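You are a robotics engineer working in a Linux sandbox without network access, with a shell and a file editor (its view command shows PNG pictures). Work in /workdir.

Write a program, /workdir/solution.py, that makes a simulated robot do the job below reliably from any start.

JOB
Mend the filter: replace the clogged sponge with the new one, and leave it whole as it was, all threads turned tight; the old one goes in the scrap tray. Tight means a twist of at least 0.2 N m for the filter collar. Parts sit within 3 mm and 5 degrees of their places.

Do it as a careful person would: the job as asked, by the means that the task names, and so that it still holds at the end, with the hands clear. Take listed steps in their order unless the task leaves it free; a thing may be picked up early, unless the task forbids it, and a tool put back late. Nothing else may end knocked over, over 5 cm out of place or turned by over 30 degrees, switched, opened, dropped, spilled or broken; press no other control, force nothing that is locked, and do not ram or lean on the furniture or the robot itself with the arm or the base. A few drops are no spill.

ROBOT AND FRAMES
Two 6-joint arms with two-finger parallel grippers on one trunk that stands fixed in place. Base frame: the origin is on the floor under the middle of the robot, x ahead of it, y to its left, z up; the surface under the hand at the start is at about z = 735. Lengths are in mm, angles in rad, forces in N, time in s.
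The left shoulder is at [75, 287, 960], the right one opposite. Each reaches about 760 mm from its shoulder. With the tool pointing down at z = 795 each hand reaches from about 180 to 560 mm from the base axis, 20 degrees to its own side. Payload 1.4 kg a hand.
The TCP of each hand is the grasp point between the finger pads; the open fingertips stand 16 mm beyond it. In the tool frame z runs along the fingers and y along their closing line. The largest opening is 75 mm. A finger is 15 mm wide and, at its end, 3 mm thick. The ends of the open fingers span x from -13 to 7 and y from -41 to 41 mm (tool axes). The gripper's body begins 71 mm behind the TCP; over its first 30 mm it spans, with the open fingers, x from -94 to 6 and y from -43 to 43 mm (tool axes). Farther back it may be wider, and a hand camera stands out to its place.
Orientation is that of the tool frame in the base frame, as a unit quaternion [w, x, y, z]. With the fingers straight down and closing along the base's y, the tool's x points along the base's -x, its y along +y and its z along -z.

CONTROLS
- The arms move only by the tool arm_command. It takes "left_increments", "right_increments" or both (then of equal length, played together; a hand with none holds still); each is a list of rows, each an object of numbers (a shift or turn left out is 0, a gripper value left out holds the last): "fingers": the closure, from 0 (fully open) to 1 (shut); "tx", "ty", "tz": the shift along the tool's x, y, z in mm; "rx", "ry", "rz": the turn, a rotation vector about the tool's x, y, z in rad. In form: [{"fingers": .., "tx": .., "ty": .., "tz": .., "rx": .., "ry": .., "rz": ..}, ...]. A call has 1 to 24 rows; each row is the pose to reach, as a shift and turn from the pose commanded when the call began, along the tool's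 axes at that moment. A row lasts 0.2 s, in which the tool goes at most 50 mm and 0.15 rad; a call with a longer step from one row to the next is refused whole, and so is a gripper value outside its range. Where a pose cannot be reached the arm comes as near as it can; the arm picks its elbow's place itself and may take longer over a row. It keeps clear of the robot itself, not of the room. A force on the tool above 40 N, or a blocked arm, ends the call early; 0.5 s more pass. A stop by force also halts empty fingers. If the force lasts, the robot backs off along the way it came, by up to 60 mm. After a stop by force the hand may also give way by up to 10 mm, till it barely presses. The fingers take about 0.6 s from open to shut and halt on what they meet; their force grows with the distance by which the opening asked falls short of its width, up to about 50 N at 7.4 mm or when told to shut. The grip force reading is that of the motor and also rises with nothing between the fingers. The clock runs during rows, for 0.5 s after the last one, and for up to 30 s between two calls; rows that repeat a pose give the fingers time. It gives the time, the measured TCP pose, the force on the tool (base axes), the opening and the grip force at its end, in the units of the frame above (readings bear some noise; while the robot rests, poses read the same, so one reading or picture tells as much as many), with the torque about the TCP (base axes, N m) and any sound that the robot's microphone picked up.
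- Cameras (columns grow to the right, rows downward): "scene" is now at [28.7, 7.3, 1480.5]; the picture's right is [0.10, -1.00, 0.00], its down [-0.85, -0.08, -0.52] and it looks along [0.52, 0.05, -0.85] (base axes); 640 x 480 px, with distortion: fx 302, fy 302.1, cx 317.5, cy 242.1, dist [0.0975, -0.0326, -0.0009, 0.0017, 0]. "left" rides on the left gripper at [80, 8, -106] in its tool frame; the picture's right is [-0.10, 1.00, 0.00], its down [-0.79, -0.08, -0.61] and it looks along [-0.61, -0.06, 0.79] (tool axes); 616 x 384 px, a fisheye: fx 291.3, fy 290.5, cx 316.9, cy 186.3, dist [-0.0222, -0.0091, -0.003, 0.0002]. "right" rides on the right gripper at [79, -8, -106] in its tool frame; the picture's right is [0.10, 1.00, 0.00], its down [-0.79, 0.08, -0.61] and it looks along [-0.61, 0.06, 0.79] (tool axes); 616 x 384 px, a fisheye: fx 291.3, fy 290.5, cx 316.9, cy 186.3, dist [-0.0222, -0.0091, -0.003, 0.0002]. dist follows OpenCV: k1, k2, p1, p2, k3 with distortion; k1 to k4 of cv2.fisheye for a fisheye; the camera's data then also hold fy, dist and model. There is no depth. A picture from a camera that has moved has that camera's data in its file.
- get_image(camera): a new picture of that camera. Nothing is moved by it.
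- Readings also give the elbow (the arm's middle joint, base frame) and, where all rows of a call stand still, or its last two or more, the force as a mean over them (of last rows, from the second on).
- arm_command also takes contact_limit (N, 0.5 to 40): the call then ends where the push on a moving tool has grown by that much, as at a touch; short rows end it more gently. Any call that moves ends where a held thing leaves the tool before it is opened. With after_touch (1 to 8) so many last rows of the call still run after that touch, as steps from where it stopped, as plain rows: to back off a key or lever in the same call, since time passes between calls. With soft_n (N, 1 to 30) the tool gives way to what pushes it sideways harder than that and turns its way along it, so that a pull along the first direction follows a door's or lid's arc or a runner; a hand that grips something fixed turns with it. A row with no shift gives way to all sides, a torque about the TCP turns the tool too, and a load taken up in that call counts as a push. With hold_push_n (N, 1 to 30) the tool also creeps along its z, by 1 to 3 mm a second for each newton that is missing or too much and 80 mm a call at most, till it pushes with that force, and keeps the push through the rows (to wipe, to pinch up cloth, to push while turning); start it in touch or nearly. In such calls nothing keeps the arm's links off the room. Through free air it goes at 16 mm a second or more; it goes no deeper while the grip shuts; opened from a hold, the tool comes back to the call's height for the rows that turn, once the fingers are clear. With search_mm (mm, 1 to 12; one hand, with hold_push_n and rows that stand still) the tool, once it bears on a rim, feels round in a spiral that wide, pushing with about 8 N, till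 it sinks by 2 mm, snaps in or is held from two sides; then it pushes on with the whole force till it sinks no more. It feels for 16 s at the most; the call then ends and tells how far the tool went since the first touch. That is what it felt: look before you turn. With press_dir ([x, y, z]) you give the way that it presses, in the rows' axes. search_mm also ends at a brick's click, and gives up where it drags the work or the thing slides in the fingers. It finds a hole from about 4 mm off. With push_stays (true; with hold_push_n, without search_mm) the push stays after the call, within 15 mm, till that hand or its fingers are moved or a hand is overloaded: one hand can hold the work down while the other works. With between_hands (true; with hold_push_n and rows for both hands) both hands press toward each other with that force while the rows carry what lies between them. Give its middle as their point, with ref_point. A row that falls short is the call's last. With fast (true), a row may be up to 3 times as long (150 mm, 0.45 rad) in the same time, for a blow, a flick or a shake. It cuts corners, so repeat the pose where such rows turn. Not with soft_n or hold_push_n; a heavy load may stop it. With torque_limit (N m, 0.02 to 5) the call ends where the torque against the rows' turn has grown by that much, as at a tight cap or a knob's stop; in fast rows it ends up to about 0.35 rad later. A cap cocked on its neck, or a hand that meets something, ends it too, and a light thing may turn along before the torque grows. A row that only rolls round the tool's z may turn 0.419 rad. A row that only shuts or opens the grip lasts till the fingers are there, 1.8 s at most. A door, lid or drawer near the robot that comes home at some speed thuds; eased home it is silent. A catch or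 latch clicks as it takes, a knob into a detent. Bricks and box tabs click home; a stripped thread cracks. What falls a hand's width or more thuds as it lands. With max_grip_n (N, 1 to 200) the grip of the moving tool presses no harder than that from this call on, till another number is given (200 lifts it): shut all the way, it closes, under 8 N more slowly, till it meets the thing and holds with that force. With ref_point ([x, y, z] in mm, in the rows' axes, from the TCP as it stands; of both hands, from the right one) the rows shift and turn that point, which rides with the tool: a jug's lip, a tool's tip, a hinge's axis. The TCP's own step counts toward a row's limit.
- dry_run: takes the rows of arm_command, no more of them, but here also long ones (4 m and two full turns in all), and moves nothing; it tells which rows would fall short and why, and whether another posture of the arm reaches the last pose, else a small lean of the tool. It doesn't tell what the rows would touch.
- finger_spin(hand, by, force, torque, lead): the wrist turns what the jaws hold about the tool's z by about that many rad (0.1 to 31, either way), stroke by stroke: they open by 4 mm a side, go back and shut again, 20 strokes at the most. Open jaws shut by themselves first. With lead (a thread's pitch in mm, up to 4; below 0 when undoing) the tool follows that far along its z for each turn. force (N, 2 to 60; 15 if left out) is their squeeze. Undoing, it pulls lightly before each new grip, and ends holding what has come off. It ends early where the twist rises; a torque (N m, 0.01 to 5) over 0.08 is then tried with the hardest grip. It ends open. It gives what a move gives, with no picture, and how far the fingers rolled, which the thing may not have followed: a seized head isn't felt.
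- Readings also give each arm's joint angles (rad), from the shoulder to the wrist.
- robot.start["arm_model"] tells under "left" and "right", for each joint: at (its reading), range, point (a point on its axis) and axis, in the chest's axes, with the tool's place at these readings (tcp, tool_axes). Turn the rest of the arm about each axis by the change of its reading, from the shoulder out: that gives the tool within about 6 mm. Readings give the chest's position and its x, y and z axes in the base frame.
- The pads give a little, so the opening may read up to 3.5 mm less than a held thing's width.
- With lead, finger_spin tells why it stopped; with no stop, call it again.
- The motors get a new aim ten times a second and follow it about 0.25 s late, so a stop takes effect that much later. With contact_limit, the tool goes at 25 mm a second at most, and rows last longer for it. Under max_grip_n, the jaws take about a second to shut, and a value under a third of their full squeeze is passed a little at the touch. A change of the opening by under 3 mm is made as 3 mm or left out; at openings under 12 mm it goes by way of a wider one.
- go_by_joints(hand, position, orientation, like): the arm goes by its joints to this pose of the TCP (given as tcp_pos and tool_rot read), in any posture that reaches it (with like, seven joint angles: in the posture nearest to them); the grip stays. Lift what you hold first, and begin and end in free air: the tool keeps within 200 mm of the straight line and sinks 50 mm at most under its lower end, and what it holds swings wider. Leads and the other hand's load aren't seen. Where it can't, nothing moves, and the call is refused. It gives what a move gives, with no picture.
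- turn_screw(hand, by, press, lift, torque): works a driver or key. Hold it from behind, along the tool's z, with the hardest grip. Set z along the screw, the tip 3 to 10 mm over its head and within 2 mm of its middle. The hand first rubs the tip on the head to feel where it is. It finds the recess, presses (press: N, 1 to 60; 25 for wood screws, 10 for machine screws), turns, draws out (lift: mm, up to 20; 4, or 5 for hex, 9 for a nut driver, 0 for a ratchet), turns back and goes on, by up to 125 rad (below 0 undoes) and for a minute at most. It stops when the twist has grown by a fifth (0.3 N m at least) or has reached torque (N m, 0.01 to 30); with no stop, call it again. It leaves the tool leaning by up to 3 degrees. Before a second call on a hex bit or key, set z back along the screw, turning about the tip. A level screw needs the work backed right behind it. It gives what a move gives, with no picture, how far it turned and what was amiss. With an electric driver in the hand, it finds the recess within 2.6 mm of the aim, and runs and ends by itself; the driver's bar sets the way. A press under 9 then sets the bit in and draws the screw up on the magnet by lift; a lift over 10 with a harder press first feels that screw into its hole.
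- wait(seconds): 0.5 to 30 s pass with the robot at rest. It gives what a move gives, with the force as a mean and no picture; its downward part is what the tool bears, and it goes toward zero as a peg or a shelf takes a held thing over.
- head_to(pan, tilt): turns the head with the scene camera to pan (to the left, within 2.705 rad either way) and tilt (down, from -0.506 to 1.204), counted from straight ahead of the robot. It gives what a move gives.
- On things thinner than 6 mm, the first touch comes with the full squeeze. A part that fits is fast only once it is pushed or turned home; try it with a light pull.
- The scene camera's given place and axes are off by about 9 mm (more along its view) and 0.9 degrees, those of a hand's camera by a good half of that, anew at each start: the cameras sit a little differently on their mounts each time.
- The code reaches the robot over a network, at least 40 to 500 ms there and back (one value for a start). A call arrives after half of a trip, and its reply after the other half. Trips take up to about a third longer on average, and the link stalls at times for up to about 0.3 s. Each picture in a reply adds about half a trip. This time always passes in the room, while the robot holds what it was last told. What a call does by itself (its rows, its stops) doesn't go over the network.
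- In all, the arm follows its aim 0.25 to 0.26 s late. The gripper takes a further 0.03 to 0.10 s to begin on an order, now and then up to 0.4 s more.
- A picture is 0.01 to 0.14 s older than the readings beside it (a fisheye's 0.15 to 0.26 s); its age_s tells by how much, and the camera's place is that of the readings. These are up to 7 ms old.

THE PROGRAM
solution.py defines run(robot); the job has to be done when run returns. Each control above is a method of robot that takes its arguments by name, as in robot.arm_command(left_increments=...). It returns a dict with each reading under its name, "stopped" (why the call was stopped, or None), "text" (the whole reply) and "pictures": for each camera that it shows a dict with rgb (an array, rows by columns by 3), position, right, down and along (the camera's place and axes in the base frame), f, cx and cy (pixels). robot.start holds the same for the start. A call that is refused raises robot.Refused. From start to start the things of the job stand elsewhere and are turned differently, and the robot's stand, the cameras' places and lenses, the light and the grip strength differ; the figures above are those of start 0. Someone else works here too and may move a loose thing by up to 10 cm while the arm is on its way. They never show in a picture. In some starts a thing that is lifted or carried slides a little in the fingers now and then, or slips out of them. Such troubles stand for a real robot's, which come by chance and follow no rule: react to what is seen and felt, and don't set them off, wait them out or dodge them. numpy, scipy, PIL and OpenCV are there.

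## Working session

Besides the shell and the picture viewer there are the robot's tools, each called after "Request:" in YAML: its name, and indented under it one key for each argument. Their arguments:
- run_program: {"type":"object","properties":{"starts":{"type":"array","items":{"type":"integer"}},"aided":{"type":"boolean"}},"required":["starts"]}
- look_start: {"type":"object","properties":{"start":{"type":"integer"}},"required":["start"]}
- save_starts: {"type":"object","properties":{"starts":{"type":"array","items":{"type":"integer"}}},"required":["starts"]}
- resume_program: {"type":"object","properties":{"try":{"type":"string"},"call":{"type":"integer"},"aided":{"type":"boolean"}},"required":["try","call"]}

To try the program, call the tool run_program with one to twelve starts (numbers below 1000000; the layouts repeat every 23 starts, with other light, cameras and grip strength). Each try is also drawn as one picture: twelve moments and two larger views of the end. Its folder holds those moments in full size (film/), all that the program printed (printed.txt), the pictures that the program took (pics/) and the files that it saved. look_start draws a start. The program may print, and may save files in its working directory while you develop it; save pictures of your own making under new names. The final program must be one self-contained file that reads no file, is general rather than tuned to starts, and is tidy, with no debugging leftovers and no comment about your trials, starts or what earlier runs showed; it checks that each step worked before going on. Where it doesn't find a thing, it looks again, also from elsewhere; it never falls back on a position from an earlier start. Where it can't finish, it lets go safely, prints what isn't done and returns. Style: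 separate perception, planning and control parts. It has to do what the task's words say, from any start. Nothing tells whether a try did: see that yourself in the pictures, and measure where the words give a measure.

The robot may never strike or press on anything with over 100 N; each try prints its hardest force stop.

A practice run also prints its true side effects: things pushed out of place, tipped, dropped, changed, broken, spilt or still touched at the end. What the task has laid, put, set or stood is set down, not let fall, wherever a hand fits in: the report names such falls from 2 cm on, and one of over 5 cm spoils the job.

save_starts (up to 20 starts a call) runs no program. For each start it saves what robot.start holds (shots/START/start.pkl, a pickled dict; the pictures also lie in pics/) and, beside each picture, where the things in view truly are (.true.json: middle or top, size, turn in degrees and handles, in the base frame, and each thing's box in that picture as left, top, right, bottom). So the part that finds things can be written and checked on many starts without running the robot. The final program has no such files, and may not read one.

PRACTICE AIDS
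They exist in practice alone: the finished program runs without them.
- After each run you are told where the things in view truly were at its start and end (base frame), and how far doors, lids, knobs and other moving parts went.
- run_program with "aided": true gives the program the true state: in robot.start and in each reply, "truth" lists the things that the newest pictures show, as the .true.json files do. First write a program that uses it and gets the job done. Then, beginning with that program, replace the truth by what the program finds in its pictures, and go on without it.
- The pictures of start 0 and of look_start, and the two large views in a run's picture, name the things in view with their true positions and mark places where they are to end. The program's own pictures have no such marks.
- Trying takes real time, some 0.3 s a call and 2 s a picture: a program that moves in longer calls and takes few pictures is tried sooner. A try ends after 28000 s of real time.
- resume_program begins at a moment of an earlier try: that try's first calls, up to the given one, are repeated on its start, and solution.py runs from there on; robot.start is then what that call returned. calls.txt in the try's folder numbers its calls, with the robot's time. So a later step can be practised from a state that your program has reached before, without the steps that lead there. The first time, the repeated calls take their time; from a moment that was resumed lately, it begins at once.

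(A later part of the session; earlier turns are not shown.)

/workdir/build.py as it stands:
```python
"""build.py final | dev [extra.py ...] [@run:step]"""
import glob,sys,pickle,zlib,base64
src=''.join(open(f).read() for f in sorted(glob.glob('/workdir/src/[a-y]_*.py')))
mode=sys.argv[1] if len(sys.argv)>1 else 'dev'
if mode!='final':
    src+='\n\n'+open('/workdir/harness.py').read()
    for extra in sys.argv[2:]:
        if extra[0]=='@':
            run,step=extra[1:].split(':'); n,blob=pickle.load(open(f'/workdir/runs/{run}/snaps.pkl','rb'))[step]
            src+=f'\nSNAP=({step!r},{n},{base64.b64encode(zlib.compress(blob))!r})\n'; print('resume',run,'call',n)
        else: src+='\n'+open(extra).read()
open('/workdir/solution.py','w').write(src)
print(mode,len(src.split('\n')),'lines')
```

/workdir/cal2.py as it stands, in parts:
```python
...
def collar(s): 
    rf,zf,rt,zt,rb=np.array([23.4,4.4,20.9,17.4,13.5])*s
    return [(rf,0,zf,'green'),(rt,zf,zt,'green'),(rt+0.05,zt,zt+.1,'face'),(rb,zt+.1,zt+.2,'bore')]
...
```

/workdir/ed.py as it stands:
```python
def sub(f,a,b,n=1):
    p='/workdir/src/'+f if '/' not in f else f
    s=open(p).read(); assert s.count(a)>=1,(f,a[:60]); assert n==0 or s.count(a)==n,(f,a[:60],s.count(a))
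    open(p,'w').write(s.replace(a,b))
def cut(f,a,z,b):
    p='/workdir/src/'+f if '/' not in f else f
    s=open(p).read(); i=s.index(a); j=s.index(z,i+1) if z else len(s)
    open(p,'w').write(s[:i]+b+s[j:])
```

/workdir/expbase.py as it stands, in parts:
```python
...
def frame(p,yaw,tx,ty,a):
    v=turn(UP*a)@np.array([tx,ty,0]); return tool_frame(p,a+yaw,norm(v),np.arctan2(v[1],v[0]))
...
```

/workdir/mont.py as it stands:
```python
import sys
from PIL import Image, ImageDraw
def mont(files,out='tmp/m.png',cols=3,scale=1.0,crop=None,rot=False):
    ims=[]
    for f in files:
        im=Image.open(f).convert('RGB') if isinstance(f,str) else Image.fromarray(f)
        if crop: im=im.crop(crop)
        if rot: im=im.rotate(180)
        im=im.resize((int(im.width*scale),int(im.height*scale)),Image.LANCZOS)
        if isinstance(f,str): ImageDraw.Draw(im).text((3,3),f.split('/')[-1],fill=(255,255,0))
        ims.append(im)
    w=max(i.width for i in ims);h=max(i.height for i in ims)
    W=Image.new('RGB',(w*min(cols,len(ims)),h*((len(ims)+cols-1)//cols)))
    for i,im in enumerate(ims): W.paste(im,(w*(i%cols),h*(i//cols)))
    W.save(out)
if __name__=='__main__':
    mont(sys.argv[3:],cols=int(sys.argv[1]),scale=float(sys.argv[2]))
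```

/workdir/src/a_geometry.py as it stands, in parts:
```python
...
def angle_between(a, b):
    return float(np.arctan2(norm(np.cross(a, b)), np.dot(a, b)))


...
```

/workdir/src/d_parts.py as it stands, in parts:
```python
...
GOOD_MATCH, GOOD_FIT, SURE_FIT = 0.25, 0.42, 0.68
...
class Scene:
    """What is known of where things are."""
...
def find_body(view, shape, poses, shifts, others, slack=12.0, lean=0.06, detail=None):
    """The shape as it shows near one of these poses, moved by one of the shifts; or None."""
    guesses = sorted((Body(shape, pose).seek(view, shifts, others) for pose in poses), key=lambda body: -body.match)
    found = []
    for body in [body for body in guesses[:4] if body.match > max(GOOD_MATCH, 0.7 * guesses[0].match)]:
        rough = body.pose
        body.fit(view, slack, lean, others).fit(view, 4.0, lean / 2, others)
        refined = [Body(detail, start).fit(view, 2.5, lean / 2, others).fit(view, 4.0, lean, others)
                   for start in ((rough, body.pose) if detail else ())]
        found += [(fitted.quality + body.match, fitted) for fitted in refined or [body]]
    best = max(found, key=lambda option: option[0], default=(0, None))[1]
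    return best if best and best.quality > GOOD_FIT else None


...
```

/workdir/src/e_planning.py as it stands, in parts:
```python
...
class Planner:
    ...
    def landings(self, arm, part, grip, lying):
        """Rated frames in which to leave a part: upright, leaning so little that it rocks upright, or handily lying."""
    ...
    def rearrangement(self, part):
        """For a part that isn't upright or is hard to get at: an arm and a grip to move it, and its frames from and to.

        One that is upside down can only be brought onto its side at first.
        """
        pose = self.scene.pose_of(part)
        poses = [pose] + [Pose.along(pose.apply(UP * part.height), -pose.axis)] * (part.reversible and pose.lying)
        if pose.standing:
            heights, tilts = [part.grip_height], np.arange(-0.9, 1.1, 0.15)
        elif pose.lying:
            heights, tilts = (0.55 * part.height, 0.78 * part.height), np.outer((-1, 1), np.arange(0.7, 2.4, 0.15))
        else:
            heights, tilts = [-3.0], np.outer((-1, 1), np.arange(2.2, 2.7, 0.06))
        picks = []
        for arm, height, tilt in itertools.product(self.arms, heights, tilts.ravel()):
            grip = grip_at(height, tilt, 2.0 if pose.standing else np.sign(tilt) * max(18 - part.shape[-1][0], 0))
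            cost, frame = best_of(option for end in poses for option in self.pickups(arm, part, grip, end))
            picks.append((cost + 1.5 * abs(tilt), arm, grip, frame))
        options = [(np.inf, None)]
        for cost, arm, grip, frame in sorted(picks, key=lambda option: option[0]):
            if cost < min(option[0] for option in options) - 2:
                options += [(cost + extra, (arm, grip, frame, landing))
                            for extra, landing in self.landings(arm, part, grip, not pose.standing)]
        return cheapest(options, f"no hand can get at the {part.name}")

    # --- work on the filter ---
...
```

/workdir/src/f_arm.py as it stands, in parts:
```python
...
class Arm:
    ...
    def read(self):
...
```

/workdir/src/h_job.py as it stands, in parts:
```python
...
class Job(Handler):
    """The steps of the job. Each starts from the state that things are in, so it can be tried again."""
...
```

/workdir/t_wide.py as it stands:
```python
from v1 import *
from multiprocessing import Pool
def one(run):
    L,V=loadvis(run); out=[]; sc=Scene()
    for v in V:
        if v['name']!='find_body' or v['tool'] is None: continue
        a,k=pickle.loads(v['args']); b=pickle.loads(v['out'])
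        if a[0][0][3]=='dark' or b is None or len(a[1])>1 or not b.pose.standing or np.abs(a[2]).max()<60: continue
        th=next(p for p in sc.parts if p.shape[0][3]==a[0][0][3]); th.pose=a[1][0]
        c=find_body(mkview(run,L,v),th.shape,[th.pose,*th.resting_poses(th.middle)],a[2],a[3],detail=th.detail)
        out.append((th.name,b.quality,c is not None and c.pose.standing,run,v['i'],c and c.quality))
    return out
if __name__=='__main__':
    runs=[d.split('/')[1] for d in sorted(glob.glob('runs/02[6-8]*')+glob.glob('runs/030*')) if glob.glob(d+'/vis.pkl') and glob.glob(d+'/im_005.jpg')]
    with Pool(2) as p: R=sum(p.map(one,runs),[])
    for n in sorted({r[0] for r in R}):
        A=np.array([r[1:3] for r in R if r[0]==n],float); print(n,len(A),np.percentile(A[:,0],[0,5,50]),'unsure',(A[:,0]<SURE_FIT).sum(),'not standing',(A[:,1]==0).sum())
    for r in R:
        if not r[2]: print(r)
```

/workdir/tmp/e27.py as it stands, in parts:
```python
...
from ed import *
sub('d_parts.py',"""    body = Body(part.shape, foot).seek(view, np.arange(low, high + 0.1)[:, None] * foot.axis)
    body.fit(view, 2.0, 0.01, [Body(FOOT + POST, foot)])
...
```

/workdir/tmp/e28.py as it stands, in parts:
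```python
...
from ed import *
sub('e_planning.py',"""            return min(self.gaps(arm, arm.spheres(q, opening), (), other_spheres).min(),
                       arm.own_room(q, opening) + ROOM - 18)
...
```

```bash
cd /workdir && cat > tmp/e.py <<'E'
from ed import *
sub('e_planning.py','''                            for extra, landing in self.landings(arm, part, grip, not pose.standing)]
''','''                            for extra, landing in self.landings(arm, part, grip, not pose.standing)
                            if pose.standing or angle_between(landing.axis, frame.axis) > 0.6]
''')
sub('d_parts.py','''    found = []
    for body in [body for body in guesses[:4] if body.match > max(GOOD_MATCH, 0.7 * guesses[0].match)]:
''','''    likely, found = [body for rank, body in enumerate(guesses) if rank < 4 or not body.pose.lying], []
    for body in [body for body in likely if body.match > max(GOOD_MATCH, 0.7 * guesses[0].match)]:
''')
E
./py tmp/e.py; (for s in 2 5; do timeout 280 ./py mock.py $s drop:collar | tail -1 | cut -c1-200; done) & (for s in 0 6; do timeout 280 ./py mock.py $s drop:collar | tail -1| cut -c1-200; done); wait; grep -h "rearrangement" tmp/mock2.txt | head -5 | cut -c1-200; nproc
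```

```text
0 sim 635s cpu 60s calls 322 troubles 1 worst (-1, 'filter', 'right', 19) own (63, 191) q3 0.74 {'new sponge': 40.0, 'collar': 90.0, 'lift tube': 108.0} tray [ 0.1 -0.1]
2 sim 647s cpu 62s calls 341 troubles 1 worst (-1, 'filter', 'left', 20) own (64, 37) q3 0.99 {'new sponge': 40.0, 'collar': 90.0, 'lift tube': 108.0} tray [-0.1 -0.1]
5 sim 610s cpu 51s calls 322 troubles 1 worst (0, 'filter', 'left', 28) own (12, 228) q3 1.07 {'new sponge': 40.0, 'collar': 90.0, 'lift tube': 108.0} tray [0.  0.1]
6 sim 604s cpu 55s calls 317 troubles 1 worst (-2, 'filter', 'left', 169) own (21, 50) q3 1.10 {'new sponge': 40.0, 'collar': 90.0, 'lift tube': 108.0} tray [ 0.1 -0.1]
[166 330s]   = rearrangement(collar) (right, [ 0.  0. -3.]/[-39.5  -0. ], [ 435.7 -131.8  758.4]/[0. 0.], [ 411.2 -228.2  765.9]/[-29.4  48. ])
[187 364s]   = rearrangement(collar) (right, [0.  0.  7.9]/[-56.4  -0. ], [ 411.  -228.2  760.8]/[-29.4  48. ], [ 414.5 -220.5  765.9]/[-54.9 -12.4])
[208 397s]   = rearrangement(collar) (right, [ 0.   0.  11.2]/[-52.3  -0. ], [ 414.5 -220.2  761.1]/[-54.9 -12.4], [ 407.5 -222.   757.9]/[-19.  -31.1])
2
```

```bash
cd /workdir && timeout 570 ./py t_wide.py | tail -12
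```

```text
clogged sponge 37 [0.63 0.74 0.79] unsure 1 not standing 0
collar 43 [0.53 0.79 0.83] unsure 2 not standing 2
lift tube 34 [0.56 0.64 0.76] unsure 2 not standing 0
new sponge 55 [0.75 0.87 0.89] unsure 0 not standing 1
('new sponge', 0.7527098780512004, np.False_, '027_start120', 156, 0.7620945851840931)
('collar', 0.5347178963605694, np.False_, '030_start189', 212, 0.8408807377211194)
('collar', 0.5591441183015914, np.False_, '030_start189', 214, 0.838524218675)
```

```bash
cd /workdir && grep -nE "DROP|TROUBLE|^\[[0-9]+ [0-9]+s\] (find_|remove_|scrap|fit_)" runs/030_start189/dbg.txt | head -30 | cut -c1-170; ./py -c "
import pickle;print({k:v[0] for k,v in pickle.load(open('runs/030_start189/snaps.pkl','rb')).items()})" 2>&1 | tail -1; ls runs/030_start189 | grep -v im_ | head -20
```

```text
1:[0 0s] find_filter()
5:[6 11s] remove_tube()
31:[52 119s] remove_collar()
75:[127 307s] scrap_old_sponge()
96:[150 362s] fit_new_sponge()
126:[186 459s] fit_collar()
139:[200 490s]   DROP collar [ 255.2 -200.2  930.7] filter [ 233.8 -194.4  743.9]
141:[203 495s]   TROUBLE in thread_on : the held thing left the tool
152:[212 512s] fit_collar()
178:[243 575s]   TROUBLE in thread_on : the collar catches on the post
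181:[246 580s] fit_collar()
293:[412 978s]   TROUBLE in screw_down : the collar doesn't come tight
295:[415 984s] fit_collar()
381:[534 1273s]   TROUBLE in bear : a pose was out of reach
383:[537 1278s] fit_collar()
464:[652 1518s]   TROUBLE in screw_down : the collar doesn't come tight
466:[654 1522s] fit_collar()
547:[770 1769s]   TROUBLE in screw_down : the collar doesn't come tight
549:[773 1775s] fit_collar()
585:[824 1886s]   TROUBLE in bear : stopped in row 5 (right hand): the force on the tool passed its limit at 40 N (the readings are from after the stop); the commanded po
587:[827 1892s] fit_collar()
668:[947 2135s]   TROUBLE in screw_down : the collar doesn't come tight
670:[950 2141s] fit_collar()
750:[1069 2380s]   TROUBLE in bear : a pose was out of reach
752:[1072 2386s] fit_collar()
833:[1190 2624s]   TROUBLE in screw_down : the collar doesn't come tight
{'find_filter': 0, 'remove_tube': 6, 'remove_collar': 52, 'scrap_old_sponge': 127, 'fit_new_sponge': 150, 'fit_collar': 186, 'free_hands': 1190, 'withdraw': 1190}
calls.txt
dbg.txt
film
film.png
log.pkl
pics
printed.txt
snaps.pkl
solution.py
vis.pkl
```

```bash
cd /workdir && cat src/f_arm.py; sed -n 139,153p runs/030_start189/dbg.txt | cut -c1-200; sed -n 200,216p runs/030_start189/calls.txt | cut -c1-120
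```

```text
# =============================================================================
# Control: the arms
# =============================================================================

# How far each joint's command has to lead before friction lets it follow (rad).
DEAD_BAND = np.array([0.008, 0.021, 0.022, 0.022, 0.016, 0.014])
SENSES = np.array(list(itertools.product((-1, 1), repeat=6)))
ROW_SHIFT, ROW_TURN, MAX_ROWS = 45.0, 0.14, 24


class Stopped(Trouble):
    """The robot ended a move early."""


class FellShort(Stopped):
    """It did so because it couldn't reach a pose."""


class Link:
    """The robot's controls, keeping the newest readings."""

    def __init__(self, robot):
        self.robot = robot
        self.readings = dict(robot.start)
        self.sounds = ""
        self.arms = (Arm(self, "left"), Arm(self, "right"))

    def call(self, control, **arguments):
        try:
            reply = getattr(self.robot, control)(**arguments)
        except self.robot.Refused as refusal:
            raise Trouble(f"{control} was refused: {refusal}") from refusal
        self.readings.update(reply)
        self.sounds += " ".join(re.findall(r"heard:.*", reply["text"]))
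        if "time" in reply:
            for arm in self.arms:
                arm.read()
        return reply

    def picture(self, camera):
        return self.call("get_image", camera=camera)["pictures"][camera]

    def play(self, plans, fingers=None, leeway=2, **options):
        """Command the joint angles that plans gives for each arm, in turn.

        A row that falls only a little short is passed over, leeway times at most.
        """
        arms, spaced = list(plans), []
        last = np.array([arm.q + arm.lead for arm in arms])
        for command in np.stack([arm.kinematics.within_limits(plans[arm]) for arm in arms], axis=1):
            steps = [arm.kinematics.forward(a).gap(arm.kinematics.forward(b)) for arm, a, b in zip(arms, last, command)]
            count = int(1.1 * np.max(np.array(steps) / (ROW_SHIFT, ROW_TURN))) + 1
            spaced += list(np.linspace(last, command, count + 1)[1:])
            last = command
        part = np.array_split(spaced, (len(spaced) - 1) // MAX_ROWS + 1)[0]
        rows = {f"{arm.name}_increments": arm.rows(part[:, i], fingers) for i, arm in enumerate(arms)}
        reply = self.call("arm_command", **rows, **options)
        short = re.search(r"as far as the arm can: row (\d+)(?:.*short by ([\d.]+) mm and ([\d.]+))?", reply["text"])
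        done = int(short[1]) if short else len(part)
        for i, arm in enumerate(arms):
            arm.lead = part[done - 1, i] - arm.q
        if reply["stopped"]:
            for arm in self.arms:
                arm.lead = np.zeros(6)
            # Foam that gives way in the grip is taken for lost, though the fingers are still round it.
            lost = re.search(r"row (\d+).*left the tool", reply["stopped"])
            if not lost or arms[0].opening < 30:
                raise Stopped(reply["stopped"])
            done = int(lost[1])
        elif short and not (leeway and short[2] and float(short[2]) <= 6 and float(short[3]) <= 0.04):
            for i, arm in enumerate(arms):
                arm.refused.append(part[done - 1, i])
            raise FellShort("a pose was out of reach")
        if done < len(spaced):
            rest = {arm: np.array(spaced)[done:, i] for i, arm in enumerate(arms)}
            self.play(rest, fingers, leeway - bool(short), **options)


class Arm:
    """One arm: calibrated poses, and moves that make up for its joints' friction."""

    def __init__(self, link, name):
        start = link.robot.start
        self.link, self.name = link, name
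        self.side = 1 if name == "left" else -1
        chest = Pose(start["chest position"], np.array(start["chest axes"]).T)
        self.kinematics = Kinematics(start["arm_model"][name], chest)
        self.offset = np.zeros(6)  # true joint angles minus read ones
        self.shift = np.zeros(3)  # from the arm's own reckoning to the scene's frame
        self.lead = np.zeros(6)  # commanded joint angles minus read ones
        self.load = self.grip = None  # the part that it carries, and the tool in that part's frame
        self.refused = []  # joint angles that the robot wouldn't go to
        self.q = None
        self.read()
        picture = start["pictures"][name]
        axes = np.column_stack([picture["right"], picture["down"], picture["along"]])
        self.nominal_mount = self.tool.inverse() * Pose(picture["position"], Rotation.from_matrix(axes).as_matrix())
        self.mount = self.nominal_mount
        self.finger_shots = [(picture, self.opening)]
        self.sightings = []

    # --- state ---

    def read(self):
        readings = self.link.readings
        w, x, y, z = readings[f"{self.name}_tool_rot"]
        tool = Pose(readings[f"{self.name}_tcp_pos"], Rotation.from_quat([x, y, z, w]).as_matrix())
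        q = self.kinematics.inverse(tool, np.array(readings[f"{self.name}_joint angles"])[self.kinematics.used])[0]
        if self.q is not None:
            self.lead = self.lead - (q - self.q)
        self.q = q
        self.opening = float(readings[f"{self.name}_grip_width"])
        self.torque = np.array(readings[f"{self.name}_ft_torque"])

    def pose_at(self, q):
        return self.kinematics.forward(q + self.offset).shifted(self.shift)

    @property
    def tool(self):
        return self.pose_at(self.q)

    @property
    def load_pose(self):
        return self.tool * self.grip.inverse()

    @property
    def resting(self):
        return np.abs(self.q - REST).max() < 0.1

    def azimuth(self, point):
        return bearing(point - self.kinematics.shoulder)

    def solve(self, pose, seed=None):
        """Read joint angles that put the tool at this pose, and by how much they miss it."""
        q, miss = self.kinematics.inverse(pose.shifted(-self.shift), (self.q if seed is None else seed) + self.offset)
        return q - self.offset, miss

    def spheres(self, q, opening):
        """Spheres that cover the arm and its load."""
        spheres = self.kinematics.spheres(q + self.offset, opening) + (*self.shift, 0)
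        if not self.load:
            return spheres
        rims = [UP * height + radius * heading(yaw) for radius, low, high, _ in self.load.shape
                for height in (low, high) for yaw in np.arange(0, 6.2, np.pi / 4)]
        points = (self.pose_at(q) * self.grip.inverse()).apply(rims + [(0, 0, 0)])
        return np.vstack([spheres, np.column_stack([points, np.zeros(len(points))])])

    def own_room(self, q, opening):
        """How far these joint angles are from being refused, in mm."""
        return min([self.kinematics.own_room(q, opening)] + [45 * np.abs(q - other).max() for other in self.refused])

    def straining(self, force, q):
        """The lead of each joint that makes the tool exert a force (N)."""
        return force @ self.kinematics.jacobian(q + self.offset)[0] / 1000 / STIFFNESS

    # --- the hand's camera ---

    def view(self, floor):
        picture = self.link.picture(self.name)
        if len(self.finger_shots) < 3 and self.opening > 70 and not self.load:
            self.finger_shots.append((picture, self.opening))
            mount, found = calibrate_mount(self.nominal_mount, self.finger_shots)
            if found > 0.5:
                self.mount = mount
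        tool = self.tool
        return View(picture, tool * self.mount, Gripper(tool, self.opening), floor)

    def calibrate(self, pose, lean_error, height_error):
        """Refine the joint offsets from a thing that was just seen at pose and stands upright on the board.

        Returns its pose as the refined arm sees it.
        """
        in_tool = self.tool.inverse() * pose
        self.sightings = self.sightings[-29:] + [(self.q, in_tool, np.array([lean_error, lean_error, height_error]))]

        def misfit(offset):
            rows = [offset / 0.035]
            for age, (q, seen, error) in enumerate(reversed(self.sightings)):
                placed = self.kinematics.forward(q + offset) * seen
                rows.append(np.r_[placed.axis[:2], placed.p[2] - BOARD_Z] / error / (1 + 0.15 * age))
            return np.concatenate(rows)

        for _ in range(4 if len(self.sightings) == 1 else 2):
            here = misfit(self.offset)
            jacobian = np.column_stack([(misfit(self.offset + 1e-4 * e) - here) / 1e-4 for e in np.eye(6)])
            weighted = jacobian.T / (1 + (here / 3) ** 2)
            self.offset = self.offset - np.linalg.solve(weighted @ jacobian, weighted @ here)
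        return self.tool * in_tool

    # --- motion ---

    def rows(self, commands, fingers):
        """Commanded joint angles as the rows of one call."""
        origin = self.kinematics.forward(self.q + self.lead).inverse()
        rows = []
        for command in commands:
            step = origin * self.kinematics.forward(command)
            row = dict(zip(("tx", "ty", "tz", "rx", "ry", "rz"), map(float, np.r_[step.p, rotvec(step.R)])))
            if fingers is not None:
                row["fingers"] = float(np.clip(1 - fingers / FULL_OPENING, 0, 1))
            rows.append(row)
        return rows

    def play(self, commands, fingers=None, **options):
        self.link.play({self: commands}, fingers, **options)

    def trace(self, poses):
        """Joint angles for a run of poses."""
        path = [self.q]
        for pose in poses:
            q, miss = self.solve(pose, path[-1])
            if miss > 3:
                raise Trouble(f"the {self.name} hand can't reach its pose")
            path.append(q)
        return path[1:]

    def follow(self, path, fingers=None):
        """Run along these joint angles through free air, leading each joint by its dead band."""
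        path = np.vstack([self.q, path])
        lead, commands = np.clip(self.lead, -DEAD_BAND, DEAD_BAND), []
        for i in range(1, len(path)):
            ahead = path[min(i + 1, len(path) - 1)] - path[max(i - 2, 0)]
            lead = np.where(np.abs(ahead) > 0.15 * DEAD_BAND, np.sign(ahead) * DEAD_BAND, lead)
            commands.append(path[i] + lead)
        self.play(commands + [commands[-1]] * 2 + [path[-1] + 0.3 * lead], fingers)

    def move(self, pose, pace=25.0, fingers=None):
        """Go straight to a pose, pace mm to a row."""
        origin = self.tool
        shift, angle = origin.gap(pose)
        shares = np.linspace(0, 1, int(max(shift, 250 * angle) / pace) + 2)[1:]
        self.follow(self.trace(origin.toward(pose, share) for share in shares), fingers)

    def retreat(self, way, pace=12.0):
        """Draw the hand away as far along a way as the arm can go."""
        path = [self.q]
        for share in np.linspace(0, 1, int(norm(way) / pace) + 2)[1:]:
            q = self.solve(self.tool.shifted(share * way), path[-1])[0]
            q[2] = max(q[2], min(self.q[2], LEAST_BEND))
            path.append(q)
        with suppress(FellShort):
            self.follow(path[1:])

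    def _descent(self, q):
        """Joint steps for a short way straight down on which every joint slides."""
        shifts, turns = self.kinematics.jacobian(q + self.offset)
        jacobian = np.vstack([shifts, 100 * turns])
        straight = np.linalg.solve(jacobian.T @ jacobian + 300 * np.eye(6), -16 * shifts[2])
        steps = SENSES * np.maximum(SENSES * straight, 1.3 * DEAD_BAND)
        errors = (steps - straight) @ jacobian.T * (1, 1, 0.4, 1, 1, 1)
        return steps[np.linalg.norm(errors, axis=1).argmin()]

    def settle(self, pose, tolerance=1.0, blocked=12.0):
        """Come down on a pose from a little above, all joints sliding, till the readings agree with it.

        A tool that stays more than blocked mm over the pose is taken to rest on something and isn't driven harder.
        """
        goal = self.trace([pose])[0]
        step = self._descent(goal)
        band = np.sign(step) * DEAD_BAND
        for _ in range(3):
            shift, angle = self.tool.gap(pose)
            if shift < tolerance and angle < 0.015 * tolerance:
                return
            down = np.linspace(goal - step - band, goal + band, 4)
            self.play([down[0], *down, down[-1], down[-1], goal + 0.3 * band])
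            if self.tool.p[2] - pose.p[2] < blocked:
                self.lead = 0.3 * band

    def bear(self, path, force):
        """Run along these joint angles while the tool exerts a force."""
        commands = []
        for i, q in enumerate(path):
            ahead = path[min(i + 1, len(path) - 1)] - path[max(i - 1, 0)]
            commands.append(q + np.clip(ahead / 0.3, -DEAD_BAND, DEAD_BAND) + self.straining(force, q))
        self.play(commands + [commands[-1]])

    def relax(self):
        """Take all strain off the joints."""
        self.play([self.q] * 2)

    def set_fingers(self, opening, squeeze=200.0):
        self.play([self.q + self.lead] * 2, opening, max_grip_n=squeeze)
[200 490s]   DROP collar [ 255.2 -200.2  930.7] filter [ 233.8 -194.4  743.9]
[201 491s]   TEXT ['heard: thud']
[203 495s]   TROUBLE in thread_on : the held thing left the tool
[203 495s] recover()
[205 496s]  held collar w 0.0 None rel[ 21.   -5.1 194.1] true[103.  16.   8.] collar[346,-180,752]y103t180
[206 498s]  retrieve(collar)
[206 498s]   inspect(right, filter)
[208 502s]    = sight(right, filter, 135.00) ok Body([ 235.  -197.8  744.4]/[-0.5 -0.8] m0.82 q0.85) -> [ 233.8 -194.4  744.1] sh[-3.8  1. ] foot[243,-196,805]y-150t0
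[208 502s]   level collar None m0.00 q0.20 [ -1.9  -0.4 119.6] foot[243,-196,805]y-150t0 collar[346,-180,752]y103t180
[208 502s]   search(collar)
[210 507s]    = spot(View, collar) True Body([ 345.  -185.   744.3]/[ 0.1 -0.1] m0.76 q0.65) -> [ 345.1 -185.   744. ]/[0. 0.]
[210 507s]    inspect(right, collar)
[212 512s]     = sight(right, collar, 135.00) ok Body([ 342.3 -174.4  741.6]/[-6.7 -4.2] m0.00 q0.53) -> [ 345.1 -185.   741.9] sh[-0.4 -7.9] collar[346,-180,752]y103t180
[212 512s] fit_collar()
[212 512s]  = transfer(collar, (0.25, 0.12, 0.36)) (right, [-3.5  0.  19. ]/[6.9 0. ])
200 489.8 s arm_command
201 491.3 s arm_command
202 493.1 s wait
203 494.8 s arm_command
204 496.0 s arm_command
205 496.3 s get_image
206 498.2 s wait
207 502.4 s arm_command
208 502.7 s get_image
209 506.7 s arm_command
210 507.0 s get_image
211 512.0 s arm_command
212 512.3 s get_image
213 515.2 s arm_command
214 515.5 s get_image
215 519.2 s arm_command
216 519.5 s get_image
```

```bash
cd /workdir && cat > x_flip.py <<'E'
# ---- dev only: go on from a moment at which the collar lies upside down ----
_jobrun=Job.run
def _run(self):
    fresh=Scene()
    for a,b in zip(self.scene.parts,fresh.parts):
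        for k in ('slope','detail','reversible'): setattr(a,k,getattr(b,k))
    self.link.readings.update(self.link.robot.start)
    for arm in self.arms:
        was=arm.q; keep=arm.lead; arm.read(); arm.lead=keep if np.abs(arm.q-was).max()<0.02 else np.zeros(6)
    self.scene.collar.pose=None
    _jobrun(self)
Job.run=_run
E
./py build.py dev x_flip.py @030_start189:fit_collar; ./py lint.py | head
```

```text
resume 030_start189 call 186
dev 2575 lines
unused const _
unused const _
unused const _
```

Request:
resume_program:
  try: "030_start189"
  call: 206
  aided: true

```text
start 189: the program ran to its end; ended at 1211 s after 295 calls; force stops 1, the hardest at 40 N; side effects: none; picture: runs/031_start189/film.png
truly, at the start (base frame, mm): filter foot middle [237.0, -197.0, 805.0], turned -156.0 degrees; filter collar middle [237.0, -197.0, 842.0], turned -156.0 degrees; lift tube middle [237.0, -197.0, 895.0], turned -156.0 degrees; clogged sponge middle [237.0, -197.0, 809.0], turned -156.0 degrees; airlift scrap top [453.0, -172.0, 748.0], turned -135.0 degrees; filter work board middle [361.0, -335.0, 739.0], turned -135.0 degrees; filter leaflet middle [474.0, -447.0, 877.0], turned -135.0 degrees; scrap tray middle [453.0, -172.0, 755.0], turned -135.0 degrees
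truly, at the end (base frame, mm): filter foot middle [231.0, -213.0, 805.0], turned 116.0 degrees; new sponge middle [230.0, -212.0, 809.0], turned 42.0 degrees; filter collar middle [231.0, -213.0, 842.0], turned 123.0 degrees; lift tube middle [231.0, -213.0, 895.0], turned -111.0 degrees; clogged sponge middle [456.0, -174.0, 773.0], turned 176.0 degrees; airlift scrap top [453.0, -172.0, 748.0], turned -135.0 degrees; filter leaflet middle [474.0, -447.0, 877.0], turned -135.0 degrees; filter work board middle [361.0, -335.0, 739.0], turned -135.0 degrees; scrap tray middle [453.0, -172.0, 755.0], turned -135.0 degrees
truly, parts that move: red gift box front wall turns from 90 (shut) to 0 (open) degrees: 0 at the start, 0 to 0 on the way, 0 at the end; red gift box right front ear turns from 90 (shut) to 0 (open) degrees: -0 at the start, -0 to -0 on the way, -0 at the end; red gift box right outer wall turns from 90 (shut) to 0 (open) degrees: 0 at the start, 0 to 0 on the way, 0 at the end; red gift box left front ear turns from 90 (shut) to 0 (open) degrees: -0 at the start, -0 to -0 on the way, -0 at the end; red gift box left outer wall turns from 90 (shut) to 0 (open) degrees: 0 at the start, 0 to 0 on the way, 0 at the end
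```

```bash
cd /workdir && cat runs/031_start189/printed.txt; head -120 runs/031_start189/dbg.txt | grep -v settle | cut -c1-230 | head -90
```

```text
[186 498s] fit_collar()
[186 498s]  search(collar)
[188 504s]   = spot(View, collar) True Body([ 344.9 -184.9  744.3]/[ 0.1 -0.1] m0.76 q0.65) -> [ 345.1 -184.9  744. ]/[0. 0.]
[188 504s]   inspect(right, collar)
[190 509s]    = sight(right, collar, 135.00) ok Body([ 340.8 -177.8  760.6]/[ 0.1 -0.2] m0.00 q0.84) -> [ 340.8 -177.8  760.6] sh[-3.2 -1.2] collar[346,-180,752]y103t180
[190 509s]  = transfer(collar, (0.25, 0.12, 0.36)) None
[190 509s]  inspect(right, collar)
[192 514s]   = sight(right, collar, 135.00) ok Body([ 340.8 -176.9  761.4]/[ 0.1 -0.3] m0.00 q0.84) -> [ 340.8 -176.9  761.4] sh[-3.2 -1.2] collar[346,-180,752]y103t180
[192 514s]  = transfer(collar, (0.25, 0.12, 0.36)) None
[192 514s]  rearrange(collar)
[192 514s]   = rearrangement(collar) (right, [ 0.  0. -3.]/[-44.2  -0. ], [ 340.8 -176.9  761.4]/[0. 0.], [ 305.3 -330.4  765.9]/[-26.  -49.9])
[192 514s]   inspect(right, collar)
[194 529s]    = sight(right, collar, 135.00) ok Body([ 341.  -177.8  761.6]/[ 0.2 -0.2] m0.00 q0.84) -> [ 341.  -177.8  761.6] sh[-3.2 -1.2] collar[346,-180,752]y103t180
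[194 529s]   take(right, collar, [ 0.  0. -3.]/[-44.2  -0. ], [ 340.8 -176.9  761.4]/[0. 0.])
[196 535s]    = sight(right, collar, 24.00, False, View) ok Body([ 342.7 -176.2  760.3]/[-0.3 -0.1] m0.00 q0.80) -> [ 342.7 -176.2  760.3] sh[-3.2 -1.2] collar[346,-180,752]y103t180
[201 545s]    = sight(right, collar, 6.00) ok Body([ 343.3 -173.5  758.1]/[-0.6  0.6] m0.00 q0.70) -> [ 343.3 -173.5  758.1] sh[-3.2 -1.2] collar[346,-180,752]y103t180
[204 551s]    = sight(right, collar, 6.00) ok Body([ 343.6 -171.9  757.8]/[-0.2  0.3] m0.00 q0.72) -> [ 343.6 -171.9  757.8] sh[-3.2 -1.2] collar[346,-180,752]y103t180
[206 556s]    = clasp(right, collar) r [ 343.1 -173.3  761. ] F[-0.5 -0.7  0.3] T[ 0 -5  8] w44.4 g58.1
[208 559s]    held collar w 44.4 q0.76 [-1.2  0.9  0.3]/[1.4 2.1] rel[110.3  21.5  62.1] true[110.  22.  62.] collar[345,-180,806]y103t180
[208 559s]   set_down(right, [ 305.3 -330.4  765.9]/[-26.  -49.9])
[210 565s]    held collar w 44.4 q0.72 [ 4.3  0.3 -0.9]/[ 0.5 -0.3] rel[  67.6 -141.5   55.9] true[  71. -136.   62.] collar[306,-338,806]y143t103
[215 576s]   = set_down  r [ 304.8 -329.   822.9] F[ 0.4  0.5 -2.6] T[-2 -3  0] w72.5 g0.0 foot[235,-202,805]y-148t0 new[235,-203,809]y138t0 collar[302,-335,765]y139t103 tube[329,-70,786]y-98t0 clogged[456,-174,773]y176t0
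[216 576s]   = sight(right, collar, 40.00, True, View) ok Body([ 299.9 -328.7  765.9]/[-22.9 -51.5] m0.00 q0.79) -> [ 299.9 -328.7  765.9] sh[-3.2 -1.2] collar[302,-335,765]y139t103
[216 576s]  = transfer(collar, (0.25, 0.12, 0.36)) None
[216 576s]  inspect(right, collar)
[218 582s]   = sight(right, collar, 135.00) ok Body([ 302.4 -331.   765.9]/[-22.8 -50.9] m0.00 q0.84) -> [ 302.4 -331.   765.9] sh[-3.2 -1.2] collar[302,-335,765]y139t103
[218 582s]  = transfer(collar, (0.25, 0.12, 0.36)) None
[218 582s]  rearrange(collar)
[218 582s]   = rearrangement(collar) (right, [ 0.   0.  11.2]/[-52.3  -0. ], [ 302.4 -331.   765.9]/[-22.8 -50.9], [ 301.9 -336.8  757.9]/[-29. -22.])
[218 582s]   inspect(right, collar)
[220 597s]    = sight(right, collar, 135.00) ok Body([ 303.3 -331.3  765.3]/[-23.  -50.9] m0.00 q0.84) -> [ 303.3 -331.3  765.3] sh[-3.2 -1.2] collar[302,-335,765]y139t103
[220 597s]   take(right, collar, [ 0.   0.  11.2]/[-52.3  -0. ], [ 302.4 -331.   765.9]/[-22.8 -50.9])
[222 604s]    = sight(right, collar, 24.00, False, View) ok Body([ 300.6 -331.1  766.3]/[-23.2 -50.9] m0.00 q0.82) -> [ 300.6 -331.1  766.3] sh[-3.2 -1.2] collar[302,-335,765]y139t103
[227 614s]    = sight(right, collar, 6.00) MISSED None -> [ 300.6 -331.1  766.3] sh[-3.2 -1.2] collar[314,-373,752]y-177t180
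[229 621s]    TROUBLE in clasp : the fingers missed the collar
[229 621s] recover()
[231 626s] fit_collar()
[231 626s]  = transfer(collar, (0.25, 0.12, 0.36)) None
[231 626s]  inspect(right, collar)
[233 631s]   = sight(right, collar, 135.00) ok Body([ 307.3 -376.7  760.2]/[ 0.5 -0.7] m0.00 q0.86) -> [ 307.3 -376.7  760.2] sh[-3.2 -1.2] collar[311,-373,752]y-172t180
[233 631s]  = transfer(collar, (0.25, 0.12, 0.36)) None
[233 631s]  rearrange(collar)
[233 631s]   = rearrangement(collar) (right, [ 0.  0. -3.]/[-42.  -0.], [ 307.3 -376.7  760.2]/[0. 0.], [ 305.3 -330.4  765.9]/[-26.  -49.9])
[233 631s]   inspect(right, collar)
[235 644s]    = sight(right, collar, 135.00) ok Body([ 306.8 -377.4  761.6]/[-0.5 -0.9] m0.00 q0.86) -> [ 306.8 -377.4  761.6] sh[-3.2 -1.2] collar[311,-373,752]y-172t180
[235 644s]   take(right, collar, [ 0.  0. -3.]/[-42.  -0.], [ 307.3 -376.7  760.2]/[0. 0.])
[237 650s]    = sight(right, collar, 24.00, False, View) ok Body([ 306.  -377.1  759.2]/[-1.  -1.1] m0.00 q0.83) -> [ 306.  -377.1  759.2] sh[-3.2 -1.2] collar[311,-373,752]y-172t180
[241 658s]    = sight(right, collar, 6.00) ok Body([ 306.9 -375.4  757.4]/[-1.1 -1.3] m0.00 q0.79) -> [ 306.9 -375.4  757.4] sh[-3.2 -1.2] collar[311,-373,752]y-172t180
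[243 663s]    = clasp(right, collar) r [ 307.4 -377.8  761.6] F[-0.9  1.5  0.4] T[ 1  3 -2] w43.5 g58.1
[245 666s]    held collar w 43.5 q0.80 [ 0.1  0.1 -0. ]/[-0.4 -0.1] rel[  72.5 -181.5   61.2] true[  74. -172.   62.] collar[309,-374,806]y-172t180
[245 666s]   set_down(right, [ 305.3 -330.4  765.9]/[-26.  -49.9])
[247 672s]    held collar w 43.5 q0.72 [ 1.1  0.2 -0.2]/[1.  0.1] rel[  63.3 -141.4   55.2] true[  67. -135.   59.] collar[302,-337,803]y164t101
[252 683s]   = set_down  r [ 305.6 -326.9  822.7] F[ 0.9  1.2 -1.8] T[ 0 -4  0] w72.5 g0.1 foot[235,-202,805]y-148t0 new[235,-203,809]y138t0 collar[314,-341,765]y174t103 tube[329,-70,786]y-98t0 clogged[456,-174,773]y176t0
[253 683s]   = sight(right, collar, 40.00, True, View) ok Body([ 312.4 -334.4  766.2]/[-29.8 -47.9] m0.00 q0.79) -> [ 312.4 -334.4  766.2] sh[-3.2 -1.2] collar[314,-341,765]y174t103
[253 683s]  = transfer(collar, (0.25, 0.12, 0.36)) None
[253 683s]  inspect(right, collar)
[255 688s]   = sight(right, collar, 135.00) ok Body([ 314.2 -336.9  766.1]/[-29.  -47.6] m0.00 q0.85) -> [ 314.2 -336.9  766.1] sh[-3.2 -1.2] collar[314,-341,765]y174t103
[255 688s]  = transfer(collar, (0.25, 0.12, 0.36)) None
[255 688s]  rearrange(collar)
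[255 688s]   = rearrangement(collar) (right, [ 0.   0.  11.2]/[-52.3  -0. ], [ 314.2 -336.9  766.1]/[-29.  -47.6], [ 301.9 -336.8  757.9]/[-29. -22.])
[255 688s]   inspect(right, collar)
[257 705s]    = sight(right, collar, 135.00) ok Body([ 315.5 -336.9  766. ]/[-28.7 -47.5] m0.00 q0.86) -> [ 315.5 -336.9  766. ] sh[-3.2 -1.2] collar[314,-341,765]y174t103
[257 705s]   take(right, collar, [ 0.   0.  11.2]/[-52.3  -0. ], [ 314.2 -336.9  766.1]/[-29.  -47.6])
[259 711s]    = sight(right, collar, 24.00, False, View) ok Body([ 313.5 -337.4  766.4]/[-30.  -47.3] m0.00 q0.82) -> [ 313.5 -337.4  766.4] sh[-3.2 -1.2] collar[314,-341,765]y174t103
[264 721s]    = sight(right, collar, 6.00) MISSED None -> [ 313.5 -337.4  766.4] sh[-3.2 -1.2] collar[324,-396,752]y-21t180
[266 728s]    TROUBLE in clasp : the fingers missed the collar
[266 728s] recover()
[268 733s] fit_collar()
[268 733s]  = transfer(collar, (0.25, 0.12, 0.36)) None
[268 733s]  inspect(right, collar)
[270 738s]   = sight(right, collar, 135.00) ok Body([ 320.1 -399.2  760.6]/[ 0.1 -0.9] m0.00 q0.86) -> [ 320.1 -399.2  760.6] sh[-3.2 -1.2] collar[324,-396,752]y-21t180
[270 738s]  = transfer(collar, (0.25, 0.12, 0.36)) None
[270 738s]  rearrange(collar)
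[270 738s]   = rearrangement(collar) (right, [ 0.  0. -3.]/[-42.  -0.], [ 320.1 -399.2  760.6]/[ 0. -0.], [ 305.3 -330.4  765.9]/[-26.  -49.9])
[270 738s]   inspect(right, collar)
[272 751s]    = sight(right, collar, 135.00) ok Body([ 319.8 -400.5  761. ]/[-0.  -0.5] m0.00 q0.86) -> [ 319.8 -400.5  761. ] sh[-3.2 -1.2] collar[324,-396,752]y-21t180
[272 751s]   take(right, collar, [ 0.  0. -3.]/[-42.  -0.], [ 320.1 -399.2  760.6]/[ 0. -0.])
[274 757s]    = sight(right, collar, 24.00, False, View) ok Body([ 322.7 -397.8  761.1]/[ 0.7 -0.4] m0.00 q0.81) -> [ 322.7 -397.8  761.1] sh[-3.2 -1.2] collar[324,-396,752]y-21t180
[279 767s]    = sight(right, collar, 6.00) ok Body([ 322.7 -399.2  759.1]/[0.1 0.2] m0.00 q0.75) -> [ 322.7 -399.2  759.1] sh[-3.2 -1.2] collar[324,-396,752]y-21t180
[281 770s]    = sight(right, collar, 6.00) ok Body([ 322.8 -399.7  758.9]/[-0.2 -0.1] m0.00 q0.71) -> [ 322.8 -399.7  758.9] sh[-3.2 -1.2] collar[324,-396,752]y-21t180
[283 775s]    = clasp(right, collar) r [ 322.2 -400.3  761.5] F[ 1.1 -0.3  0.4] T[9 5 1] w43.5 g57.2
[285 778s]    held collar w 43.5 q0.79 [ 0.3  0.1 -0.1]/[-0.3 -0.1] rel[  86.9 -205.7   62.8] true[  86. -194.   61.] collar[321,-396,805]y-22t180
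[285 778s]   set_down(right, [ 305.3 -330.4  765.9]/[-26.  -49.9])
[288 787s]    held collar w 43.5 q0.72 [ 0.3  0.2 -0.1]/[ 0.5 -0.1] rel[  68.4 -141.8   56.4] true[  72. -137.   60.] collar[307,-339,804]y140t102
[293 798s]   = set_down  r [ 307.8 -327.7  821.4] F[ 1.2  1.2 -2.1] T[ 2 -2 -1] w72.5 g0.0 foot[235,-202,805]y-148t0 new[235,-203,809]y138t0 collar[309,-338,765]y139t103 tube[329,-70,786]y-98t0 clogged[456,-174,773]y176t0
[294 798s]   = sight(right, collar, 40.00, True, View) ok Body([ 307.1 -329.9  766.4]/[-25.4 -50.5] m0.00 q0.79) -> [ 307.1 -329.9  766.4] sh[-3.2 -1.2] collar[309,-338,765]y139t103
[294 798s]  = transfer(collar, (0.25, 0.12, 0.36)) None
[294 798s]  inspect(right, collar)
[296 804s]   = sight(right, collar, 135.00) ok Body([ 316.2 -334.6  757.3]/[-25.2 -50. ] m0.00 q0.83) -> [ 316.2 -334.6  757.3] sh[-3.2 -1.2] collar[309,-338,765]y139t103
[296 804s]  = transfer(collar, (0.25, 0.12, 0.36)) None
```

View /workdir/runs/031_start189/film.png

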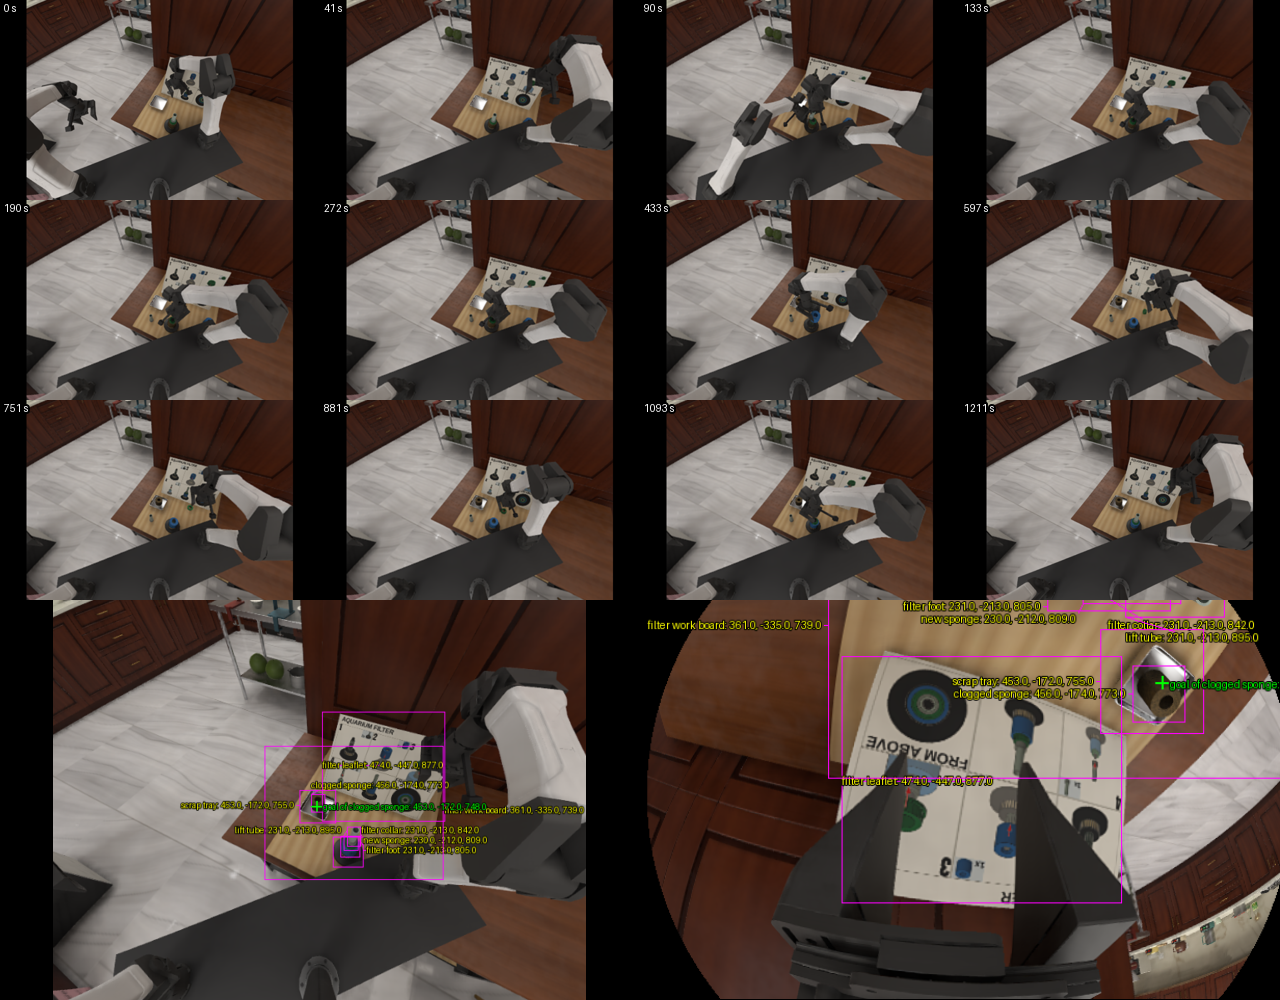

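```bash
cd /workdir && sed -n '/^\[296 804s\]  = transfer/,$p' runs/031_start189/dbg.txt | grep -v settle | cut -c1-200 | head -50; sed -n '/^\[222 /,/^\[229 /p' runs/031_start189/dbg.txt | cut -c1-200; ls runs/031_start189/im_2[25-6]* | tr '\n' ' '; ./py mont.py 3 0.7 runs/031_start189/im_{222,227,259,264}.jpg $(ls runs/031_start189/im_30*.jpg | head -2)
```

```text
[296 804s]  = transfer(collar, (0.25, 0.12, 0.36)) None
[296 804s]  rearrange(collar)
[296 804s]   TROUBLE in rearrangement : no hand can get at the collar
[296 804s] recover()
[297 807s] fit_collar()
[297 807s]  = transfer(collar, (0.25, 0.12, 0.36)) None
[297 807s]  inspect(right, collar)
[299 810s]   = sight(right, collar, 135.00) ok Body([ 315.7 -333.8  757.7]/[-25.3 -49.7] m0.00 q0.82) -> [ 315.7 -333.8  757.7] sh[-3.2 -1.2] collar[309,-338,765]y139t103
[299 810s]  = transfer(collar, (0.25, 0.12, 0.36)) None
[299 810s]  rearrange(collar)
[299 810s]   TROUBLE in rearrangement : no hand can get at the collar
[299 810s] recover()
[300 814s] fit_collar()
[300 814s]  = transfer(collar, (0.25, 0.12, 0.36)) None
[300 814s]  inspect(right, collar)
[302 816s]   = sight(right, collar, 135.00) ok Body([ 315.5 -332.3  757.3]/[-24.9 -49.9] m0.00 q0.82) -> [ 315.5 -332.3  757.3] sh[-3.2 -1.2] collar[309,-338,765]y139t103
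[302 816s]  = transfer(collar, (0.25, 0.12, 0.36)) None
[302 816s]  rearrange(collar)
[302 816s]   TROUBLE in rearrangement : no hand can get at the collar
[302 816s] recover()
[303 820s] fit_collar()
[303 820s]  = transfer(collar, (0.25, 0.12, 0.36)) None
[303 820s]  inspect(right, collar)
[305 823s]   = sight(right, collar, 135.00) ok Body([ 314.7 -332.8  759.6]/[-24.6 -49.9] m0.00 q0.83) -> [ 314.7 -332.8  759.6] sh[-3.2 -1.2] collar[309,-338,765]y139t103
[305 823s]  = transfer(collar, (0.25, 0.12, 0.36)) None
[305 823s]  rearrange(collar)
[305 823s]   = rearrangement(collar) (right, [0.  0.  7.9]/[-52.3  -0. ], [ 314.7 -332.8  759.6]/[-24.6 -49.9], [ 301.9 -336.8  757.9]/[-29. -22.])
[305 823s]   inspect(right, collar)
[307 828s]    = sight(right, collar, 135.00) ok Body([ 312.8 -333.8  761.8]/[-25.4 -49.8] m0.00 q0.83) -> [ 312.8 -333.8  761.8] sh[-3.2 -1.2] collar[309,-338,765]y139t103
[307 828s]   take(right, collar, [0.  0.  7.9]/[-52.3  -0. ], [ 314.7 -332.8  759.6]/[-24.6 -49.9])
[309 834s]    = sight(right, collar, 24.00, False, View) ok Body([ 308.2 -333.2  766.4]/[-25.6 -49.7] m0.00 q0.82) -> [ 308.2 -333.2  766.4] sh[-3.2 -1.2] collar[309,-338,765]y139t103
[313 842s]    = sight(right, collar, 6.00) ok Body([ 321.  -341.8  764.7]/[-36.5 -42.4] m0.00 q0.77) -> [ 321.  -341.8  764.7] sh[-3.2 -1.2] collar[320,-345,765]y136t103
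[315 845s]    = sight(right, collar, 6.00) ok Body([ 320.4 -341.7  764.9]/[-37.7 -41.2] m0.00 q0.75) -> [ 320.4 -341.7  764.9] sh[-3.2 -1.2] collar[319,-345,765]y134t103
[317 850s]    = clasp(right, collar) r [ 315.6 -346.9  763.7] F[0.3 0.  1.1] T[-4  5  0] w43.8 g57.2
[319 853s]    held collar w 43.8 q0.73 [0.  0.1 0.2]/[0. 1.] rel[  86.  -153.9   75.1] true[  87. -145.   75.] collar[322,-347,819]y135t103
[319 853s]   set_down(right, [ 301.9 -336.8  757.9]/[-29. -22.])
[321 858s]    held collar w 43.5 q0.84 [-0.2  0.1 -0.2]/[0.6 1.1] rel[  65.2 -146.9   54.9] true[  69. -140.   57.] collar[304,-342,801]y140t39
[326 870s]   = set_down  r [ 306.8 -341.3  822.4] F[ 2.7  1.5 -3. ] T[ 4 -1 -3] w71.6 g0.1 foot[235,-202,805]y-148t0 new[235,-203,809]y138t0 collar[315,-336,752]y146t0 tube[329,-70,786]y-98t0 clogged[
[327 870s]   = sight(right, collar, 40.00, True, View) ok Body([ 308.1 -338.7  743.6]/[1.6 2.1] m0.00 q0.82) -> [ 308.2 -338.1  743.7] sh[-3.2 -1.2] collar[315,-336,752]y146t0
[327 870s]  = transfer(collar, (0.25, 0.12, 0.36)) (right, [-3.5  0.  19. ]/[6.9 0. ])
[327 870s]  inspect(right, collar)
[329 875s]   = sight(right, collar, 135.00) ok Body([ 309.8 -338.5  744.6]/[1.2 0.2] m0.00 q0.84) -> [ 308.2 -338.1  744.3] sh[-4.8 -1. ] collar[315,-336,752]y146t0
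[329 875s]  = transfer(collar, (0.25, 0.12, 0.36)) (right, [-3.5  0.  19. ]/[6.9 0. ])
[329 875s]  take(right, collar, [-3.5  0.  19. ]/[6.9 0. ])
[331 879s]   = sight(right, collar, 24.00, False, View) ok Body([ 308.7 -337.3  742.3]/[1.5 0.2] m0.00 q0.83) -> [ 308.2 -338.1  742.7] sh[-5.5 -2. ] collar[315,-336,752]y146t0
[335 886s]   = sight(right, collar, 6.00) ok Body([ 308.  -337.2  741.9]/[1.1 0.5] m0.00 q0.83) -> [ 307.9 -336.9  742.4] sh[-5.5 -2. ] collar[315,-336,752]y146t0
[337 891s]   = clasp(right, collar) r [ 303.7 -338.3  761.7] F[-0.1  0.   0.6] T[5 0 3] w43.2 g57.4
[339 894s]   held collar w 43.2 q0.83 [ 3.4 -0.1 -0. ]/[0.3 0.3] rel[  77.6 -144.9   60.5] true[  86. -137.   62.] collar[321,-339,806]y157t1
[339 894s]  thread_on(right, [ 233.8 -194.4  833.9]/[0. 0.], 106, 95.00)
[342 902s]   = sight(right, filter, 24.00, False, View) ok Body([ 225.7 -199.3  744.5]/[ 0.1 -1.1] m0.86 q0.80) -> [ 233.8 -194.4  744.4] sh[2.4 5.2] foot[235,-202,805]y-148t0
[222 604s]    = sight(right, collar, 24.00, False, View) ok Body([ 300.6 -331.1  766.3]/[-23.2 -50.9] m0.00 q0.82) -> [ 300.6 -331.1  766.3] sh[-3.2 -1.2] collar[302,-335,765]y139t103
[226 614s]    = settle([ 296.1 -341.1  763.9]/[14. 31.], 1.50) err [-2.7  1.  -1. ] 0.004
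[227 614s]    = sight(right, collar, 6.00) MISSED None -> [ 300.6 -331.1  766.3] sh[-3.2 -1.2] collar[314,-373,752]y-177t180
[229 621s]    TROUBLE in clasp : the fingers missed the collar
runs/031_start189/im_220.jpg runs/031_start189/im_222.jpg runs/031_start189/im_227.jpg runs/031_start189/im_253.jpg runs/031_start189/im_255.jpg runs/031_start189/im_257.jpg runs/031_start189/im_259.jpg runs/031_start189/im_264.jpg 
```

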